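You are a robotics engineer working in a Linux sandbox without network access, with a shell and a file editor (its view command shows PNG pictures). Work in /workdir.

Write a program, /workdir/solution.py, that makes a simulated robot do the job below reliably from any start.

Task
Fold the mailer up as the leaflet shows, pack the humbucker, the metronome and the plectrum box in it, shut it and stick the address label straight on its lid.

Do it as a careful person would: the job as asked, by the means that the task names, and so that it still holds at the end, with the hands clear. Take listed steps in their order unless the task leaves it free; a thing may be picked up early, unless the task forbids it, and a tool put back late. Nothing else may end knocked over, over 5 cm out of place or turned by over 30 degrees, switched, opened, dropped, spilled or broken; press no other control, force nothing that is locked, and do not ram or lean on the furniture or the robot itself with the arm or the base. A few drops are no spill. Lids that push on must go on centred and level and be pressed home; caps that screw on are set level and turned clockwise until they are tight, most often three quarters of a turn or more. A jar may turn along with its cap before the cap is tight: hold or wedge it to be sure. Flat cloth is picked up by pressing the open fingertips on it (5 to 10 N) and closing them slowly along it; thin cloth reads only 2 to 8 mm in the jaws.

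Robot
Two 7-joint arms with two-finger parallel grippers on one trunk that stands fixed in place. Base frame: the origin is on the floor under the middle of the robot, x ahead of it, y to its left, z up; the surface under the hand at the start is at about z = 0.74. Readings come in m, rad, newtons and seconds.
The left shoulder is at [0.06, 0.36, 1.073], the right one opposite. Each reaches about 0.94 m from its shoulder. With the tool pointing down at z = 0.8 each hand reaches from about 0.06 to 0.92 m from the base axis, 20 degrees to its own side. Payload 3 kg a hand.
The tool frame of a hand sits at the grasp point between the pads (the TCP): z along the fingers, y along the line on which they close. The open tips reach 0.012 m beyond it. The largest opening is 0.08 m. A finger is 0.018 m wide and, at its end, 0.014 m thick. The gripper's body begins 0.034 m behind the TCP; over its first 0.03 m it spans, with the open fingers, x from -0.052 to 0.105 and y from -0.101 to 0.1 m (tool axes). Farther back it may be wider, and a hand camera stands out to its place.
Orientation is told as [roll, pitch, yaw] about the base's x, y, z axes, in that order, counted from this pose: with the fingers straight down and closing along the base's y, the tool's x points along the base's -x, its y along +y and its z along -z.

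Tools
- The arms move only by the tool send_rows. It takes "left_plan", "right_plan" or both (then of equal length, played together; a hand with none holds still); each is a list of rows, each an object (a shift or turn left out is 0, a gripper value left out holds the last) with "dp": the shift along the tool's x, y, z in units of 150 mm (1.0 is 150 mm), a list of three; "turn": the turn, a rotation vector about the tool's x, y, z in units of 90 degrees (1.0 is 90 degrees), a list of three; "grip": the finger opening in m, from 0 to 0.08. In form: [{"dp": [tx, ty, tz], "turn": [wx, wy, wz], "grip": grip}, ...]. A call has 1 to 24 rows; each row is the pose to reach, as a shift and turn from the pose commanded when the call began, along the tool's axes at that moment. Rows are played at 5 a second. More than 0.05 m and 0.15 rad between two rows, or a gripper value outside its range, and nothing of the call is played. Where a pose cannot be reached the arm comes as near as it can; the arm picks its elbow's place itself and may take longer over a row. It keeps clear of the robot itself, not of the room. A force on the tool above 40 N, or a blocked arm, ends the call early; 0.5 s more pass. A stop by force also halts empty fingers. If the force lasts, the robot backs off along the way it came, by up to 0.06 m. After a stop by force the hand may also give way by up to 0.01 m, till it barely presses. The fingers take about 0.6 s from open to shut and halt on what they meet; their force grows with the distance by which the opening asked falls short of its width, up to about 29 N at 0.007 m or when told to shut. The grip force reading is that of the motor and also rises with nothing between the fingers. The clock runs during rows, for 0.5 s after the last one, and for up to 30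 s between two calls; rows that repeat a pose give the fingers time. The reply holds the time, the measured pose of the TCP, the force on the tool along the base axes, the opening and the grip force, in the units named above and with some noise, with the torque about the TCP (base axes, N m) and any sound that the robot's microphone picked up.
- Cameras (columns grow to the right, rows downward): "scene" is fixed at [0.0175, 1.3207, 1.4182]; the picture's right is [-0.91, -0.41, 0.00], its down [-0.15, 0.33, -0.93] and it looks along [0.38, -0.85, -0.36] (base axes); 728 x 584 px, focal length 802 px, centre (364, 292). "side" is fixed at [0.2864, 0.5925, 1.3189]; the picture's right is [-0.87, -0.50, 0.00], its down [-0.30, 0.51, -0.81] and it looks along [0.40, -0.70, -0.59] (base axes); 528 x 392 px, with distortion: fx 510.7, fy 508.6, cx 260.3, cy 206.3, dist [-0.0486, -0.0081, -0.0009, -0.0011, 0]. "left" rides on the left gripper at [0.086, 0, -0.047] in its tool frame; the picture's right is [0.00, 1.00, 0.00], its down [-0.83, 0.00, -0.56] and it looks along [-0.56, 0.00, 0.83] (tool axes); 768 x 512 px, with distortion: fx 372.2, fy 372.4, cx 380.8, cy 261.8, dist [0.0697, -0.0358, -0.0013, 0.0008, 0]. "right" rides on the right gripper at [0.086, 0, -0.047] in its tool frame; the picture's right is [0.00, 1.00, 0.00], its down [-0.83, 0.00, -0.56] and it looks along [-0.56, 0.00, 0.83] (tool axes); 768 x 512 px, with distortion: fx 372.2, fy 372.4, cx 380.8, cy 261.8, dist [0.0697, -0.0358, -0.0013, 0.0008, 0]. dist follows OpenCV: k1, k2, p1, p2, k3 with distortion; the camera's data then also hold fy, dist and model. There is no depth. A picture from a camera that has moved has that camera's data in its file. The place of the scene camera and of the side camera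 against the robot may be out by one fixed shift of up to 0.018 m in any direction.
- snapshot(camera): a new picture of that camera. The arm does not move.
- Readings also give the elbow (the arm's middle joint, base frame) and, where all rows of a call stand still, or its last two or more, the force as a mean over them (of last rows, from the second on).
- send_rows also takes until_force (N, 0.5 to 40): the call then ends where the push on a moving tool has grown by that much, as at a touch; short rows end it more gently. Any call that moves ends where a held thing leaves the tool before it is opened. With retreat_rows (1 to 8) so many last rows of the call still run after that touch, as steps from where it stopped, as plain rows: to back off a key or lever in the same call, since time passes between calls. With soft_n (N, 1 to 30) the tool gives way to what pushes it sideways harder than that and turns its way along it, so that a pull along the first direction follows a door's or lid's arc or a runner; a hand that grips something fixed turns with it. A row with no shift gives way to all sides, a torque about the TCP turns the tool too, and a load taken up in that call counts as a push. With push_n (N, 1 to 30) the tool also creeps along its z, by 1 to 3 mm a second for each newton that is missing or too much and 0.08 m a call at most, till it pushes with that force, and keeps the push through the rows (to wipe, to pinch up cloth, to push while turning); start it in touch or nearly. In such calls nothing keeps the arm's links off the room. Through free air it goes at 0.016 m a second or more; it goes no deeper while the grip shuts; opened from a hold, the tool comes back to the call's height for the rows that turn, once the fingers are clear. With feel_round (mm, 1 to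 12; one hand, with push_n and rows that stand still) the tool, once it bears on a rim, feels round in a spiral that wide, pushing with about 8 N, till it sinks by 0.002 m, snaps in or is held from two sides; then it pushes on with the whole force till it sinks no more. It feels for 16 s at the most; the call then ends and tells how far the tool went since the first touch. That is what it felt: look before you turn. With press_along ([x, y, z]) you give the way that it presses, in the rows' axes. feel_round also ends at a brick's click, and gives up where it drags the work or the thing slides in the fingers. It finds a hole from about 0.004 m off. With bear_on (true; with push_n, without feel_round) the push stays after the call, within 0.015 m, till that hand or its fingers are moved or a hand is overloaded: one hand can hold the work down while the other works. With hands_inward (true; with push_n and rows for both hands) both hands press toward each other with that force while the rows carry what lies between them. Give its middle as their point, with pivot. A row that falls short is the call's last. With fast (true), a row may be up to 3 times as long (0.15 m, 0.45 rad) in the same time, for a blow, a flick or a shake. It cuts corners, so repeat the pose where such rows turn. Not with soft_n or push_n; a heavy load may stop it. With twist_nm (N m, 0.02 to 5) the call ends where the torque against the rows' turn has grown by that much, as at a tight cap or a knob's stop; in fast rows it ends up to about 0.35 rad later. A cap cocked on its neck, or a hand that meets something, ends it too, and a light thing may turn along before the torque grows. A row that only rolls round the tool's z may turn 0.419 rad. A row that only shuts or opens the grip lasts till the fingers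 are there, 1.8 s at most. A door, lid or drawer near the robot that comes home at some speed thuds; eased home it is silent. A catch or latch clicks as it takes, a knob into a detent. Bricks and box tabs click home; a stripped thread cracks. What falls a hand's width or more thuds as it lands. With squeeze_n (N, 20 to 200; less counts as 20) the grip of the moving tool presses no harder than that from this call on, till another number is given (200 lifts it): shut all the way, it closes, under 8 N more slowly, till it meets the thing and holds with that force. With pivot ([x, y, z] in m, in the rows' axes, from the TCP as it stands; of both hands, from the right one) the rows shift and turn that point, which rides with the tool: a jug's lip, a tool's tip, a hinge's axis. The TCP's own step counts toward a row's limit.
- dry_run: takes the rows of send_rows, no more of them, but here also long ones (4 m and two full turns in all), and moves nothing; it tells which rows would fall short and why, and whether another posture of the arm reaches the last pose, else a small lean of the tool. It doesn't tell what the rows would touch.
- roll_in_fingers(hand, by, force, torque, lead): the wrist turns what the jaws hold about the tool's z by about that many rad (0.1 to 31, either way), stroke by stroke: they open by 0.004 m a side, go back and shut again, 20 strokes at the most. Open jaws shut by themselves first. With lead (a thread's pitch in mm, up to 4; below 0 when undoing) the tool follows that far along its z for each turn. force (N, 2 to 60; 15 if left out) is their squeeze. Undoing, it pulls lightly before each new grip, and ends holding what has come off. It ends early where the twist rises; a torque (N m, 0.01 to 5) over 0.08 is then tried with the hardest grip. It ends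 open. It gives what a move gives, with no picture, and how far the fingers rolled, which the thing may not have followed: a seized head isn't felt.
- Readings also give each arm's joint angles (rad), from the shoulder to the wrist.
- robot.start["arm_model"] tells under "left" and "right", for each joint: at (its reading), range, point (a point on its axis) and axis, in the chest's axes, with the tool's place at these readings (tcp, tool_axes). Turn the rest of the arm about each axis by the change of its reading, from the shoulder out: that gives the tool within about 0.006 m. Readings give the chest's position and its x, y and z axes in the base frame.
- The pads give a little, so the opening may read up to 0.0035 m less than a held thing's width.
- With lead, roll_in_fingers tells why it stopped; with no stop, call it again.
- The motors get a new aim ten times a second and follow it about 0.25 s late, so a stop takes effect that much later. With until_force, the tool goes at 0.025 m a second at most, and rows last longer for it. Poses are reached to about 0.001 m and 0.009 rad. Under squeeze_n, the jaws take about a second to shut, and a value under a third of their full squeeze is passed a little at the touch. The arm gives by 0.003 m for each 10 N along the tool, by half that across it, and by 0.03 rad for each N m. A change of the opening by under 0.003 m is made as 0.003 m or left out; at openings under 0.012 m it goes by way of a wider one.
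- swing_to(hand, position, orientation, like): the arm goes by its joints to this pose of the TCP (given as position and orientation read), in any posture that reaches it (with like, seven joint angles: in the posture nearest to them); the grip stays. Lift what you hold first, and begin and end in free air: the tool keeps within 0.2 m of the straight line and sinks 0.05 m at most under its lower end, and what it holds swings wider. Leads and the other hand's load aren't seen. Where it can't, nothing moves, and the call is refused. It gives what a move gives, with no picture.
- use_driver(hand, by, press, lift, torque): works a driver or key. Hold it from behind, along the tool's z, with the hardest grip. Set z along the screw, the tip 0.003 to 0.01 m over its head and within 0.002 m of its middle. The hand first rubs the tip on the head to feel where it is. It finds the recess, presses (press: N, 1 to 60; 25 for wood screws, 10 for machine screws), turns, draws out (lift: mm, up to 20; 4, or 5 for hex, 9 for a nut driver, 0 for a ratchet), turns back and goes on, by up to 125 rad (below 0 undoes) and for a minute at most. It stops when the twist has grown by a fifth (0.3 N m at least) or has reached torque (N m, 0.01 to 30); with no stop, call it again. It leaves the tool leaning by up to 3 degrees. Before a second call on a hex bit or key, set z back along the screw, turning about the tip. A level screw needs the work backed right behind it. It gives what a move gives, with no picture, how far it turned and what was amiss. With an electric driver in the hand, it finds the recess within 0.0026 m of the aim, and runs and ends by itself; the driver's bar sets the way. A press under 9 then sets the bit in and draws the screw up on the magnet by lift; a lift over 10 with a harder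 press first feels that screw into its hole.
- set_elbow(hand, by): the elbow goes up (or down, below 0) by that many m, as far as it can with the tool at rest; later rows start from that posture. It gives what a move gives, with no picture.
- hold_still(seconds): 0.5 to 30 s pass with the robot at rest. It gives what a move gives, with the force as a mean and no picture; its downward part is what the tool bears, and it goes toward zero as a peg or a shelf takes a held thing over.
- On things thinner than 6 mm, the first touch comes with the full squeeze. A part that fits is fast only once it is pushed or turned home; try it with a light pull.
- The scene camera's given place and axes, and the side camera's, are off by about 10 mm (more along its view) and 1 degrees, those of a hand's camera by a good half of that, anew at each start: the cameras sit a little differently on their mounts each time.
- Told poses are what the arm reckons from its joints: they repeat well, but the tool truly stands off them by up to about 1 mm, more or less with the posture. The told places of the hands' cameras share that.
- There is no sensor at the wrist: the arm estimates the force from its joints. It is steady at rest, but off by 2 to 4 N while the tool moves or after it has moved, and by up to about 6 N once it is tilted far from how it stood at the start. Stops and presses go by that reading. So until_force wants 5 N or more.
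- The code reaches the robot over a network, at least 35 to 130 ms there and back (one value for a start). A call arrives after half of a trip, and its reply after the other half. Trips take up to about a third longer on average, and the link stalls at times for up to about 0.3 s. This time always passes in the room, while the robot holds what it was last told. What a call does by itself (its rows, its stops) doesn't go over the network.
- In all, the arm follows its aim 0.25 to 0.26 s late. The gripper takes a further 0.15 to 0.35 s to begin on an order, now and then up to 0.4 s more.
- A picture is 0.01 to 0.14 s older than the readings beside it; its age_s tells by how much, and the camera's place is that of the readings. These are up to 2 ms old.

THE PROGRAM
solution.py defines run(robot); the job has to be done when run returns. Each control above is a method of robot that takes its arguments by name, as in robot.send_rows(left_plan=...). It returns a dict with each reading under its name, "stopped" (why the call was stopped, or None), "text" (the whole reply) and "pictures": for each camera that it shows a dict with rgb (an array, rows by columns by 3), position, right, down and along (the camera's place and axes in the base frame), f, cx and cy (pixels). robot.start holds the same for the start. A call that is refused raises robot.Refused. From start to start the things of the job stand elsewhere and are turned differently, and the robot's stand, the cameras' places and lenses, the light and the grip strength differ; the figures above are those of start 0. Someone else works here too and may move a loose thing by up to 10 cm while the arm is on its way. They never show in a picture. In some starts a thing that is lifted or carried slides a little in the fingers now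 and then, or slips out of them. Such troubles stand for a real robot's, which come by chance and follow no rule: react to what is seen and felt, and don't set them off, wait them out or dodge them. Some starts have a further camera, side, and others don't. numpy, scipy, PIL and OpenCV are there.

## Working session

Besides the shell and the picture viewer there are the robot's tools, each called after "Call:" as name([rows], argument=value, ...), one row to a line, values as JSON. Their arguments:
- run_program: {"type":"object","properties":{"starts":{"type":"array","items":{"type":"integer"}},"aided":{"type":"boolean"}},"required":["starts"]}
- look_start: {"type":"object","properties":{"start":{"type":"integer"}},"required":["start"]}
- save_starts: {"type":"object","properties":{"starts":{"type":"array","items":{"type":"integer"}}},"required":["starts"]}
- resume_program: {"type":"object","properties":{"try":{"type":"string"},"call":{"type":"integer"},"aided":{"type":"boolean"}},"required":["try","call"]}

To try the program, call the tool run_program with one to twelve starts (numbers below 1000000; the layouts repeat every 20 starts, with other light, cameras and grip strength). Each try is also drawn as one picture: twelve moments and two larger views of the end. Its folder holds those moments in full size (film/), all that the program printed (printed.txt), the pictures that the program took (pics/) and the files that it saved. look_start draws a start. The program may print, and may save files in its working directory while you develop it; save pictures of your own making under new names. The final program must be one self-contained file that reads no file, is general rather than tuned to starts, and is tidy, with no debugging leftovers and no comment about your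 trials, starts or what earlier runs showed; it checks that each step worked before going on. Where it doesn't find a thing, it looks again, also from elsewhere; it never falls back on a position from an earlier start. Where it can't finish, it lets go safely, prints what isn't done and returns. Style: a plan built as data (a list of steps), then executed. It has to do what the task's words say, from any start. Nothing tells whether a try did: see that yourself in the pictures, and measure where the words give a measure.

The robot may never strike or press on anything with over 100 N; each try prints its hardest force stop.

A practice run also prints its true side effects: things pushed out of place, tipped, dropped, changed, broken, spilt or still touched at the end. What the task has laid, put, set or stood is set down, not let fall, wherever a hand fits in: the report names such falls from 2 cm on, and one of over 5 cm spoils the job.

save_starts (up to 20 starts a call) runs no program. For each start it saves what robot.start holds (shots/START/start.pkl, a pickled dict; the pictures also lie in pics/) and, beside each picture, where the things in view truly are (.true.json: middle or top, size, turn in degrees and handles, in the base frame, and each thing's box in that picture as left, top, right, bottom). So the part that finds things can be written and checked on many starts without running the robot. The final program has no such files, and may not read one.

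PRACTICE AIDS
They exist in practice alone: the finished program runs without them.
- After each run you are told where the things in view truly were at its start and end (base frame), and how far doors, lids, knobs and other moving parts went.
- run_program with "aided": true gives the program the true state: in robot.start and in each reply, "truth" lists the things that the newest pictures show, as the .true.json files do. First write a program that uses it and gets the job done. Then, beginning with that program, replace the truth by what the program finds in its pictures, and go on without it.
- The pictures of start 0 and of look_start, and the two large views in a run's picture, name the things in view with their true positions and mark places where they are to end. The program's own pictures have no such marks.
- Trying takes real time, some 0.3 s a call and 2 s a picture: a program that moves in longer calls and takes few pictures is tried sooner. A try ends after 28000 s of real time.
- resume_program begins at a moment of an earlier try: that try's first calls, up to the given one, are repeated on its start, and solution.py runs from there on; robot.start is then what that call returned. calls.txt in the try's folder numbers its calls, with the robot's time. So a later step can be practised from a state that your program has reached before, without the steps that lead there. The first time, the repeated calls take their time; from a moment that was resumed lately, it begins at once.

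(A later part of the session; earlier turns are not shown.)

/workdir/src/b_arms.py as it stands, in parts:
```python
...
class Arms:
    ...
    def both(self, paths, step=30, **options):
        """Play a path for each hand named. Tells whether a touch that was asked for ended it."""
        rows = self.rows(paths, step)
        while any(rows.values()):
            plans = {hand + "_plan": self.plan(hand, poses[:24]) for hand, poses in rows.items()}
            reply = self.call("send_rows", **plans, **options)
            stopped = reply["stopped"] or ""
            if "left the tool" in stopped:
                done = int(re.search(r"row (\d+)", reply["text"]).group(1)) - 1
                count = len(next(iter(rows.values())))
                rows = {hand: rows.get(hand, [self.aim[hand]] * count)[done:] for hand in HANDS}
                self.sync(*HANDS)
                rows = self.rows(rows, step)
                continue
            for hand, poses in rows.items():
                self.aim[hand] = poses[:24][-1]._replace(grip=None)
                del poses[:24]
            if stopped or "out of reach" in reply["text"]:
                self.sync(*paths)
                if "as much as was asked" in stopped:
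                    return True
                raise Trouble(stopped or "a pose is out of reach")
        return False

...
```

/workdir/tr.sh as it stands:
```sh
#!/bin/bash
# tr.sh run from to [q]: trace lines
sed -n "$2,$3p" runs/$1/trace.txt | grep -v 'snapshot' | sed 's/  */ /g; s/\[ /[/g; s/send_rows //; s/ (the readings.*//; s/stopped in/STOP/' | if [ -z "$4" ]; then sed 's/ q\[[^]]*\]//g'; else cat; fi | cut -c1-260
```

```bash
cd /workdir; q() { awk -v a=$2 -v b=$3 '$1>=a && $1<=b' runs/$1/trace.txt | sed -E 's/ +/ /g; s/send_rows //; s/\[ /[/g' | cut -c1-250; }; q 067_start27 48 50; q 067_start27 68 70; q 067_start27 88 90; echo; q 067_start22 106 108; q 067_start22 131 133; echo; q 067_start50 107 109; sed -n '50p' runs/067_start27/calls.txt | cut -c1-600; ls runs/067_start27/film | head -20
```

```text
48 make_room/pick/draw_clear t=60.2 L p[611.5 313.9 777.9] F[-0.6 0.4 1.6] w0.0 q[0.46, 0.58, -0.34, 2.16, 0.42, 0.46, 0.57] R p[560.1 -189.8 1042.4] F[1. -0.8 0.9] w79.9 q[0.63, -0.03, -0.3, 2.18, -0.01, 0.99, -2.46] 
49 make_room/pick/draw_clear t=62.0 L p[611.1 313.6 770. ] F[-2.7 1. 7.7] w0.0 q[0.45, 0.6, -0.32, 2.16, 0.43, 0.45, 0.56] R p[560.1 -189.9 1042.4] F[1.1 -0.9 0.6] w79.9 q[0.63, -0.03, -0.3, 2.18, -0.01, 0.99, -2.46] 
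50 make_room/pick/draw_clear t=63.3 L p[613.1 299.6 770.3] F[-0.1 -1. 0.3] w0.0 q[0.47, 0.6, -0.33, 2.15, 0.42, 0.45, 0.6] R p[560.2 -189.9 1042.4] F[1.2 -0.7 1. ] w79.9 q[0.63, -0.03, -0.3, 2.18, -0.01, 0.99, -2.46] stopped in row 4 (left hand): the
68 make_room/pick/draw_clear t=91.9 L p[612.8 309.2 778.2] F[-0.4 0.5 1.7] w0.0 q[0.35, 0.56, -0.24, 2.16, 0.29, 0.45, 0.67] R p[479.5 -239.9 1042. ] F[0.3 -2. 0.7] w79.9 q[0.33, -0.3, -0.05, 2.48, -0.02, 0.96, 0.29] 
69 make_room/pick/draw_clear t=93.7 L p[613.3 308.9 770. ] F[-1.4 0.7 7.8] w0.0 q[0.35, 0.58, -0.23, 2.16, 0.3, 0.43, 0.66] R p[479.5 -239.9 1042. ] F[0.6 -2.2 0.6] w79.9 q[0.33, -0.3, -0.05, 2.48, -0.02, 0.96, 0.29] 
70 make_room/pick/draw_clear t=94.9 L p[613.3 299.1 770.1] F[1. 2.4 1.7] w0.0 q[0.37, 0.58, -0.23, 2.15, 0.3, 0.43, 0.69] R p[479.6 -239.9 1042. ] F[0.9 -2. 0.6] w79.9 q[0.33, -0.3, -0.05, 2.48, -0.02, 0.96, 0.29] stopped in row 3 (left hand): the fo
88 make_room/pick/draw_clear t=120.0 L p[612.4 306.1 777.6] F[2.1 -0.4 2.6] w0.0 q[0.36, 0.56, -0.24, 2.16, 0.29, 0.46, 0.68] R p[479.9 -240.2 1041.5] F[0.5 -0.6 1.5] w79.9 q[0.32, -0.3, -0.04, 2.48, -0.01, 0.96, 0.29] 
89 make_room/pick/draw_clear t=121.8 L p[612.4 305.7 770. ] F[-1.5 -0.1 8.5] w0.0 q[0.35, 0.58, -0.23, 2.16, 0.3, 0.44, 0.68] R p[479.9 -240.2 1041.5] F[0.5 -0.5 1.5] w79.9 q[0.32, -0.3, -0.04, 2.48, -0.01, 0.96, 0.29] 
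90 make_room/pick/draw_clear t=122.9 L p[615.4 298.9 770.4] F[0. 1. 3.8] w9.9 q[0.37, 0.59, -0.23, 2.14, 0.3, 0.44, 0.69] R p[479.9 -240.3 1041.5] F[0.7 -0.9 1.4] w79.9 q[0.32, -0.3, -0.04, 2.48, -0.01, 0.96, 0.29] stopped in row 3 (left hand): the f

106 lay_out_blank/move t=127.8 L p[536. 139.1 756.9] F[0.3 -1.4 1.5] w0.0 q[0.52, 0.55, -0.07, 2.27, 0.12, 0.32, 0.35] R p[531.9 -221.6 754.9] F[1. 0.2 0.7] w0.0 q[0.54, 0.52, -0.2, 2.37, 0.35, 0.29, 0.03] 
107 lay_out_blank/move t=128.9 L p[535.9 139.5 754.8] F[-0.8 -1.8 2.1] w0.0 q[0.52, 0.55, -0.07, 2.27, 0.12, 0.32, 0.35] R p[532.2 -221.6 752.9] F[1.1 0.3 0.9] w0.0 q[0.54, 0.52, -0.2, 2.36, 0.35, 0.28, 0.03] 
108 lay_out_blank/move t=130.9 L p[511.1 136.1 754.6] F[0.7 -0.8 0.2] w0.0 q[0.55, 0.52, -0.06, 2.34, 0.12, 0.28, 0.37] R p[552.5 -210.1 752.6] F[0.9 0.9 0.2] w0.0 q[0.55, 0.56, -0.2, 2.28, 0.34, 0.33, 0.05] stopped in row 5 (right hand): the force o
131 lay_out_blank/move t=162.7 L p[495.9 164.5 753.3] F[-0.4 -1. 1.9] w0.0 q[0.53, 0.49, -0.08, 2.42, 0.16, 0.24, 0.3] R p[548.2 -193.8 752.8] F[0.5 1.1 0.1] w0.0 q[0.56, 0.56, -0.19, 2.28, 0.31, 0.33, 0.11] 
132 lay_out_blank/move t=170.5 L p[348.4 82. 753.9] F[1.1 1.8 1. ] w0.0 q[0.87, 0.38, -0.05, 2.66, 0.22, 0.1, 0.6] R p[642.2 -79. 752.5] F[0.4 -0.2 0.4] w0.0 q[0.64, 0.8, -0.2, 1.78, 0.25, 0.59, 0.3] 
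133 lay_out_blank/move t=171.9 L p[338.5 67.7 754.3] F[-0.8 -1. 0.7] w0.0 q[0.92, 0.39, -0.06, 2.65, 0.22, 0.11, 0.64] R p[644.4 -65.4 752.5] F[0.4 -0.4 1.2] w0.0 q[0.65, 0.82, -0.2, 1.74, 0.25, 0.61, 0.32] stopped in row 4 (right hand): the force on

107 lay_out_blank/move t=136.8 L p[701.2 79. 755.4] F[-1.9 0.6 0.9] w0.0 q[0.67, 0.94, -0.3, 1.52, 0.36, 0.73, 0.21] R p[402.3 -124.3 756. ] F[1.2 0.2 0.3] w0.0 q[0.68, 0.39, -0.04, 2.62, 0.18, 0.12, 0.47] 
108 lay_out_blank/move t=137.9 L p[700.9 78.7 753.5] F[-0.3 -1.2 0.7] w0.0 q[0.67, 0.95, -0.3, 1.52, 0.36, 0.73, 0.21] R p[402.1 -124. 753.8] F[0.7 0.4 0.4] w0.0 q[0.68, 0.4, -0.04, 2.62, 0.18, 0.12, 0.47] 
109 lay_out_blank/move t=144.5 L p[589.3 142.9 753.7] F[0.4 5.2 0.8] w0.0 q[0.74, 0.67, -0.31, 2.08, 0.43, 0.44, 0.11] R p[437.5 -176.1 753.1] F[-1.7 -5.2 0.9] w8.7 q[0.53, 0.41, -0.04, 2.6, 0.15, 0.14, 0.34] stopped in row 18 (right hand): the force
50 63.3 s send_rows
00_0s.png
01_12s.png
02_23s.png
03_34s.png
04_45s.png
05_56s.png
06_74s.png
07_86s.png
08_100s.png
09_112s.png
10_128s.png
11_141s.png
```

```bash
cd /workdir; r() { ./tr.sh $1 $2 $3 | grep shut_lid | grep -v "held_down\|swing" | sed -E 's/L p.* R p/R p/' | cut -c1-110; }; r 067_start94 624 642; echo; r 066_start5 552 570; echo; r 067_start22 762 775; echo; r 067_start22 804 824; ls runs/067_start22/pics | grep png | tail -32 | tr '\n' ' '
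```

```text
624 shut_lid t=1012.2 R p[491.4 59.5 878.6] F[1.7 0.9 2. ] w79.8 
625 shut_lid t=1013.6 R p[508.3 58.7 869.5] F[2.3 0.7 4.6] w42.0 
626 shut_lid t=1015.0 R p[503.2 59.6 860.9] F[0.9 -0.2 4.1] w39.2 
627 shut_lid t=1016.0 R p[508.1 59.2 853.6] F[-0.5 -3. 3.5] w44.4 
628 shut_lid t=1017.0 R p[513.7 59.5 847.2] F[-4.3 -1.8 3.1] w44.8 
629 shut_lid t=1018.0 R p[517.4 59.5 841.8] F[-4.7 -0.2 2.5] w40.3 
630 shut_lid t=1019.0 R p[513.9 59.7 835.3] F[-3.7 -3.2 3.4] w40.3 
631 shut_lid t=1020.0 R p[510.3 59.3 827. ] F[-0.2 -1.2 4. ] w40.6 
632 shut_lid t=1021.0 R p[507.8 59.2 821.8] F[1.3 -1.9 2.5] w39.2 
633 shut_lid t=1022.4 R p[504.2 59.2 818. ] F[-0.5 -2.9 2.7] w36.7 
634 shut_lid t=1023.3 R p[502. 58.7 815.4] F[0.7 -2.3 2.2] w35.7 
635 shut_lid t=1024.3 R p[499.3 59.3 814.5] F[0.6 -1.4 -0.2] w34.3 STOP row 1 (right hand): the held thing lef
636 shut_lid t=1025.1 R p[499.4 59.2 814.6] F[0.9 -1.5 -0.2] w34.7 
637 shut_lid t=1026.3 R p[488.1 59.6 815.9] F[2.3 0.8 2.5] w59.8 
638 shut_lid t=1027.4 R p[485.1 59.4 810.8] F[1.2 0.2 4.5] w59.8 
639 shut_lid t=1028.5 R p[481.7 58.8 807.6] F[3.6 -1.4 2.4] w60.2 
640 hold_still shut_lid/wait t=1034.2 R p[481. 59. 807.2] F[3.1 -1.1 2.3] w59.8 
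641 shut_lid t=1038.5 R p[539.3 59.5 962.4] F[0.3 0. 0. ] w59.5 

552 shut_lid t=944.9 R p[488.7 58.3 878.3] F[1.5 -2.4 3.1] w80.0 
553 shut_lid t=946.1 R p[505. 58. 869.4] F[2.7 -1.4 3.2] w42.3 
554 shut_lid t=947.7 R p[500.2 59.1 860.2] F[0.2 0.7 3.6] w39.1 
555 shut_lid t=948.7 R p[505.3 58.4 853.4] F[-2.6 -1.6 4.6] w44.7 
556 shut_lid t=949.7 R p[510.9 58.9 846.8] F[-3.5 0. 4.5] w44.7 
557 shut_lid t=950.8 R p[514.2 58.8 840.9] F[-4.2 0.2 4.6] w40.3 
558 shut_lid t=951.8 R p[510.7 59. 834.9] F[-3. 1.6 5.2] w40.0 
559 shut_lid t=952.8 R p[506.7 59. 826.4] F[-1.6 2.1 1.8] w40.3 
560 shut_lid t=954.3 R p[504.2 58.9 821.4] F[-0.8 3.2 5.3] w38.6 
561 shut_lid t=956.0 R p[500.8 58.4 817.3] F[-1.8 1.3 2.9] w36.2 
562 shut_lid t=957.3 R p[498.2 58.5 815.1] F[-0.2 4.3 4.5] w35.7 
563 shut_lid t=958.1 R p[497.1 57.5 814.4] F[1.3 1.1 3.4] w34.5 STOP row 1 (right hand): the held thing left t
564 shut_lid t=958.9 R p[497.3 58.3 814.3] F[0.9 1.6 2.6] w34.2 
565 shut_lid t=960.1 R p[484.7 58.7 815.6] F[1.7 0.7 3.3] w60.6 
566 shut_lid t=961.1 R p[482.4 58.5 812.2] F[3. 0.1 2.7] w60.6 
567 shut_lid t=962.2 R p[478.5 58.2 807.3] F[2.9 -1.5 2.7] w60.6 
568 hold_still shut_lid/wait t=967.8 R p[478.4 58.1 807.1] F[2.4 -1.9 2.4] w60.6 
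569 shut_lid t=972.0 R p[536.2 60. 961.8] F[0.4 0. 2.2] w60.3 

764 shut_lid t=1229.8 R p[561.9 59.5 898.3] F[0.8 1.6 -0.3] w79.5 
765 shut_lid t=1233.6 R p[492.2 59.9 883.8] F[6.2 0.6 12.1] w79.5 
766 shut_lid t=1234.7 R p[506.5 59.4 872.1] F[3.5 -0.7 5.9] w41.8 
767 shut_lid t=1236.1 R p[500.6 59.8 862.9] F[3.7 0. 6.7] w39.2 
768 shut_lid t=1237.0 R p[504. 60.5 854.2] F[-2. -0.4 5.9] w44.4 
769 shut_lid t=1238.0 R p[509.4 60.6 846.4] F[-2. 0.4 5. ] w44.4 
770 shut_lid t=1239.5 R p[513.6 60.1 841.8] F[-1.2 0.9 6. ] w40.0 
771 shut_lid t=1240.4 R p[512.3 60.3 838.9] F[3. 0. 11.2] w40.7 
772 shut_lid t=1241.4 R p[511.3 60.5 835.7] F[7.1 -1.6 21.7] w41.8 
773 shut_lid t=1242.8 R p[510.6 60.5 833.8] F[15.4 0.2 28.4] w41.8 
774 shut_lid t=1243.9 R p[511. 60.3 836.9] F[0.4 -2.1 9.2] w34.8 STOP row 1 (right hand): the force on the too

805 shut_lid t=1297.3 R p[543.8 54.2 898.1] F[0.1 0.9 1.8] w79.5 
806 shut_lid t=1301.1 R p[472.1 63.7 878.8] F[0.2 2. 3.8] w79.5 
807 shut_lid t=1302.3 R p[488.4 61.1 869.4] F[0.3 0.7 2.2] w41.8 
808 shut_lid t=1303.7 R p[483.9 62. 860.9] F[1.3 1.5 2.2] w38.9 
809 shut_lid t=1304.7 R p[488.9 61.2 853.3] F[1.8 -0.1 2.1] w45.1 
810 shut_lid t=1306.6 R p[495.1 60.8 846.8] F[1.5 0.8 2.3] w44.4 
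811 shut_lid t=1308.1 R p[498. 60.3 841.4] F[-0.6 0.6 4.5] w38.5 
812 shut_lid t=1309.0 R p[494.5 60.5 835.2] F[1.4 2.4 3.7] w38.9 
813 shut_lid t=1310.0 R p[490.7 61. 827.2] F[2.2 2.8 4. ] w38.9 
814 shut_lid t=1311.0 R p[487.9 61.3 821.1] F[3.5 1.8 3.6] w38.9 
815 shut_lid t=1312.3 R p[484. 61.7 818. ] F[2.1 0.8 3.1] w35.5 
816 shut_lid t=1313.0 R p[481.8 62.3 815.5] F[2.1 -0.3 3.7] w35.9 
817 shut_lid t=1313.9 R p[479.2 62.9 814.6] F[2.2 1.7 2. ] w33.7 STOP row 1 (right hand): the held thing left 
818 shut_lid t=1314.6 R p[480.8 63.1 815. ] F[1. 0.8 3.2] w33.7 
819 shut_lid t=1315.8 R p[468.1 64.1 815.4] F[3.1 1.5 3.4] w59.9 
820 shut_lid t=1316.7 R p[465.2 64. 810.9] F[1.5 0.7 3.8] w59.9 
821 shut_lid t=1317.7 R p[461.7 64.8 807.7] F[2.7 -0.2 3.3] w59.9 
822 hold_still shut_lid/wait t=1323.2 R p[461.4 65. 807.8] F[2.1 1. 2.6] w59.9 
823 shut_lid t=1327.4 R p[519.8 57.4 963. ] F[-0.1 1.7 1.3] w59.6 
612_right.png 616_left.png 617_right.png 627_left.png 646_left.png 652_left.png 653_right.png 657_left.png 658_right.png 671_left.png 693_left.png 699_left.png 700_right.png 704_left.png 705_right.png 733_left.png 734_right.png 762_left.png 763_right.png 789_left.png 790_right.png 814_left.png 815_right.png 856_left.png 857_right.png 896_left.png 897_right.png 903_right.png 916_right.png 926_right.png 929_right.png 961_right.png 
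```

```bash
cd /workdir; ls; wc -l src/*.py; cat build.sh; cat src/a_geometry.py src/b_arms.py
```

```text
build.sh
dev
dump.py
last.sh
pics
pq.sh
pr.sh
runs
shots
sim
solution.py
src
start0
tr.sh
v
  108 src/a_geometry.py
  181 src/b_arms.py
   97 src/c_model.py
  272 src/d_eyes.py
  102 src/e_job.py
  340 src/f_bench.py
  272 src/g_fold.py
  187 src/h_pack.py
  114 src/i_label.py
   55 src/j_plan.py
   79 src/x_dev.py
   10 src/x_survey.py
 1817 total
#!/bin/bash
# build.sh [dev files...] : concatenates the sources (and dev files) into solution.py
cd /workdir; cat src/[a-j]_*.py "$@" > solution.py; python3 -c "import ast;ast.parse(open('solution.py').read())"
"""Fold a roll-end mailer, pack three things in it, shut it and label it.

Lengths are in mm and angles in degrees, except where they go to or come from the robot.
The mailer's frame has its origin under the middle of its floor: u runs along the front wall
(to the right, seen from the front), v towards the lid and z up.
"""
import itertools
import math
import re
from collections import namedtuple
from contextlib import contextmanager, suppress

import cv2
import numpy as np
from scipy.optimize import least_squares
from scipy.spatial.transform import Rotation

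HANDS = ("left", "right")
TABLE_Z = 740.0
TIP = 12.0                      # how far the fingertips reach beyond the TCP
DOWN = np.diag([-1.0, 1.0, -1.0])

Pose = namedtuple("Pose", "p R grip", defaults=(None,))


class Trouble(Exception):
    """A step did not go as it should."""


# ---------------------------------------------------------------- geometry

def vec(*values):
    return np.array(values, float)


def unit(angle):
    return vec(math.cos(math.radians(angle)), math.sin(math.radians(angle)))


def bearing(d):
    return math.degrees(math.atan2(d[1], d[0]))


def wrap(angle, period=360):
    return (angle + period / 2) % period - period / 2


def turn(axis, angle=1.0):
    """Rotation by angle about axis, whose length scales the angle."""
    return cv2.Rodrigues(np.asarray(axis, float) * math.radians(angle))[0]


def spin(angle):
    return turn((0, 0, 1), angle)


def rotvec(R):
    return Rotation.from_matrix(R).as_rotvec()


def blend(table, x):
    """Interpolate the columns of a table at the value x of its first one."""
    table = np.array(table, float)
    return [np.interp(x, table[:, 0], column) for column in table[:, 1:].T]


def swivel(pose, centre, axis, angle):
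    Q = turn(axis, angle)
    return Pose(centre + Q @ (pose.p - centre), Q @ pose.R, pose.grip)


def raised(pose, height):
    return pose._replace(p=pose.p + vec(0, 0, height))


class Frame:
    """A place on the table. With side -1 it is mirrored: u then counts to the left."""

    def __init__(self, x, y, yaw, side=1):
        self.x, self.y, self.yaw, self.side = x, y, yaw, side
        self.origin, self.axes = vec(x, y, TABLE_Z), spin(yaw)
        self.hand, self.other = HANDS[::-side]

    def seen_from(self, side):
        return Frame(self.x, self.y, self.yaw, side)

    def point(self, u, v, z):
        return self.origin + self.axes @ vec(self.side * u, v, z)

    def local(self, p):
        return (np.asarray(p) - self.origin) @ self.axes * (self.side, 1, 1)

    def at(self, point, camera, lean=0, to=0, x=0, y=0, back=0, grip=None):
        """The pose that puts a point of the fingertips' plane (x, y in the tool) on point.

        The camera's side of the hand faces the bearing camera, the hand leans by lean towards
        the bearing to, and it is drawn back along its fingers by back.
        """
        if self.side < 0:
            camera, to = 180 - camera, 180 - to
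        R = self.axes @ turn((*unit(to + 90), 0), lean) @ spin(camera + 180) @ DOWN
        return Pose(self.point(*point) - R @ vec(x, self.side * y, TIP + back), R, grip)


def robot_frame(side):
    """The robot's own place, as a frame: u counts out to that side and v ahead."""
    return Frame(0, 0, -90, side)


# ---------------------------------------------------------------- arms

# Arm postures: joint angles of an arm that points straight ahead with its hand unturned.
POSTURES = {
    "upright": (0.3, 0.4, -0.3, 2.3, 0.0, 0.8, 0.0),
    "lean back": (-0.6, 0.4, 0.6, 2.6, -1.9, 0.55, 1.9),
    "lean in": (0.0, 0.4, 0.0, 2.5, -1.6, 0.6, 1.6),
    "lean out": (0.9, 0.5, -0.7, 2.4, 1.7, 0.4, -1.7),
}
SHOULDER = vec(60, -360, 1073)


def split(R, hand):
    """An orientation as a lean vector and a heading within the wrist's range, in rad."""
    up = -R[:, 2]
    axis = vec(-up[1], up[0], 0)
    size = np.linalg.norm(axis)
    lean = axis * math.atan2(size, up[2]) / max(size, 1e-9)
    level = cv2.Rodrigues(-lean)[0] @ R @ DOWN
    side = 1 if hand == "right" else -1
    heading = (side * math.atan2(level[1, 0], level[0, 0]) + 2.2) % (2 * math.pi) - 2.2
    return np.append(lean, side * heading)


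def join(parts):
    return cv2.Rodrigues(parts[:3])[0] @ spin(math.degrees(parts[3])) @ DOWN


def skeleton(model, angles):
    """The tool's pose and the places of the joints, in the chest's frame (m), at these joint angles."""
    R, shift, joints = np.eye(3), np.zeros(3), []
    for at, point, axis, angle in zip(model["at"], model["point"], model["axis"], angles):
        joints.append(R @ point + shift)
        Q = turn(R @ axis, math.degrees(angle - at))
        R, shift = Q @ R, Q @ (shift - joints[-1]) + joints[-1]
    return Pose(R @ model["tcp"] + shift, R @ np.transpose(model["tool_axes"])), np.array(joints)


class Arms:
    """Moves the hands through poses given in the base frame."""

    def __init__(self, robot):
        self.robot, self.reading, self.clicks = robot, robot.start, 0
        self.aim = {hand: self.pose(hand) for hand in HANDS}

    def call(self, control, **arguments):
        try:
            reply = getattr(self.robot, control)(**arguments)
        except self.robot.Refused as refusal:
            raise Trouble(f"{control} was refused: {refusal}") from None
        if "left_position" in reply:
            self.reading = reply
        self.clicks += "click" in reply["text"]
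        return reply

    def pose(self, hand):
        R = Rotation.from_euler("xyz", self.reading[hand + "_orientation"]).as_matrix()
        return Pose(vec(*self.reading[hand + "_position"]) * 1000, R @ DOWN)

    def force(self, hand):
        return vec(*self.reading[hand + "_ft_force"])

    def opening(self, hand):
        return self.reading[hand + "_gripper_width"] * 1000

    def sync(self, *hands):
        self.aim.update({hand: self.pose(hand) for hand in hands})

    def wait(self, seconds):
        self.call("hold_still", seconds=seconds)

    def rows(self, paths, step):
        """Cut the paths into rows of equal number that the arms can play."""
        rows = {hand: [] for hand in paths}
        last = {hand: self.aim[hand] for hand in paths}
        for i in range(max(map(len, paths.values()))):
            goal = {hand: path[min(i, len(path) - 1)] for hand, path in paths.items()}
            start = {hand: split(last[hand].R, hand) for hand in paths}
            change = {hand: split(goal[hand].R, hand) - start[hand] for hand in paths}
            count = math.ceil(max(
                max(np.linalg.norm(goal[hand].p - last[hand].p) / step,
                    np.linalg.norm(change[hand]) / 0.12,
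                    np.linalg.norm(rotvec(last[hand].R.T @ goal[hand].R)) / 0.12)
                for hand in paths) - 1e-6)
            for t in np.linspace(0, 1, max(count, 1) + 1)[1:]:
                for hand in paths:
                    p = last[hand].p + (goal[hand].p - last[hand].p) * t
                    rows[hand].append(Pose(p, join(start[hand] + change[hand] * t), goal[hand].grip))
            last = goal
        return rows

    def plan(self, hand, poses):
        p, R, _ = self.aim[hand]
        plan = []
        for pose in poses:
            row = {"dp": (R.T @ (pose.p - p) / 150).tolist(),
                   "turn": (rotvec(R.T @ pose.R) / (math.pi / 2)).tolist()}
            if pose.grip is not None:
                row["grip"] = float(np.clip(pose.grip, 0, 80)) / 1000
            plan.append(row)
        return plan

    def both(self, paths, step=30, **options):
        """Play a path for each hand named. Tells whether a touch that was asked for ended it."""
        rows = self.rows(paths, step)
        while any(rows.values()):
            plans = {hand + "_plan": self.plan(hand, poses[:24]) for hand, poses in rows.items()}
            reply = self.call("send_rows", **plans, **options)
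            stopped = reply["stopped"] or ""
            if "left the tool" in stopped:
                done = int(re.search(r"row (\d+)", reply["text"]).group(1)) - 1
                count = len(next(iter(rows.values())))
                rows = {hand: rows.get(hand, [self.aim[hand]] * count)[done:] for hand in HANDS}
                self.sync(*HANDS)
                rows = self.rows(rows, step)
                continue
            for hand, poses in rows.items():
                self.aim[hand] = poses[:24][-1]._replace(grip=None)
                del poses[:24]
            if stopped or "out of reach" in reply["text"]:
                self.sync(*paths)
                if "as much as was asked" in stopped:
                    return True
                raise Trouble(stopped or "a pose is out of reach")
        return False

    def go(self, hand, *poses, **options):
        return self.both({hand: poses}, **options)

    def grip(self, hand, opening):
        self.go(hand, self.aim[hand]._replace(grip=opening))

    def pinch(self, hand, card):
        self.grip(hand, 0)
        if not 1.2 < self.opening(hand) < 5:
            raise Trouble(card + " is not in the fingers")

    def joints_for(self, hand, pose, posture):
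        """Joint angles like the posture's that reach the pose, off their limits and with the elbow kept in."""
        model, side = self.robot.start["arm_model"][hand], 1 if hand == "right" else -1
        low, high = np.transpose(model["range"])
        azimuth = math.radians(bearing(pose.p[:2] * (1, side) - SHOULDER[:2]))
        like = POSTURES[posture] + vec(azimuth, 0, 0, 0, 0, 0, azimuth - side * split(pose.R, hand)[3])

        def misfit(angles):
            tool, joints = skeleton(model, angles)
            return np.hstack([300 * (tool.p - (pose.p - (0, 0, SHOULDER[2])) / 1000), 100 * rotvec(tool.R @ pose.R.T),
                              2 * np.maximum(0.35 - np.minimum(angles - low, high - angles), 0),
                              30 * np.maximum(-0.39 - side * joints[2:4, 1], 0), 0.3 * (angles - like)])

        return least_squares(misfit, np.clip(like, low + 0.1, high - 0.1), bounds=(low, high), max_nfev=40).x

    def swing(self, hand, pose, posture="upright"):
        """Go to a pose in free air by the joints, to end in the posture named."""
        like = self.joints_for(hand, pose, posture)
        other = HANDS[hand == "left"]
        for _ in range(3):
            stopped = self.call("swing_to", hand=hand, position=(pose.p / 1000).tolist(), like=like.tolist(),
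                                orientation=Rotation.from_matrix(pose.R @ DOWN).as_euler("xyz").tolist())["stopped"]
            if not stopped:
                break
            aim = self.aim[other]
            self.sync(*HANDS)
            if "left the tool" not in stopped:
                raise Trouble(stopped)
            self.go(other, aim)
        self.wait(0.5)
        self.sync(hand)
        self.go(hand, pose)

    def travel(self, hand, pose):
        """Go to a pose high over the bench. Rows let the elbow wander, so wide turns are swung."""
        if np.linalg.norm(rotvec(self.aim[hand].R.T @ pose.R)) < 0.5:
            self.go(hand, pose, step=45)
            off = self.reading[hand + "_joint angles"] - self.joints_for(hand, pose, "upright")
            if self.reading[hand + "_elbow"][1] > -0.4 and np.abs(off).max() < 0.8:
                return
        self.swing(hand, pose)
```

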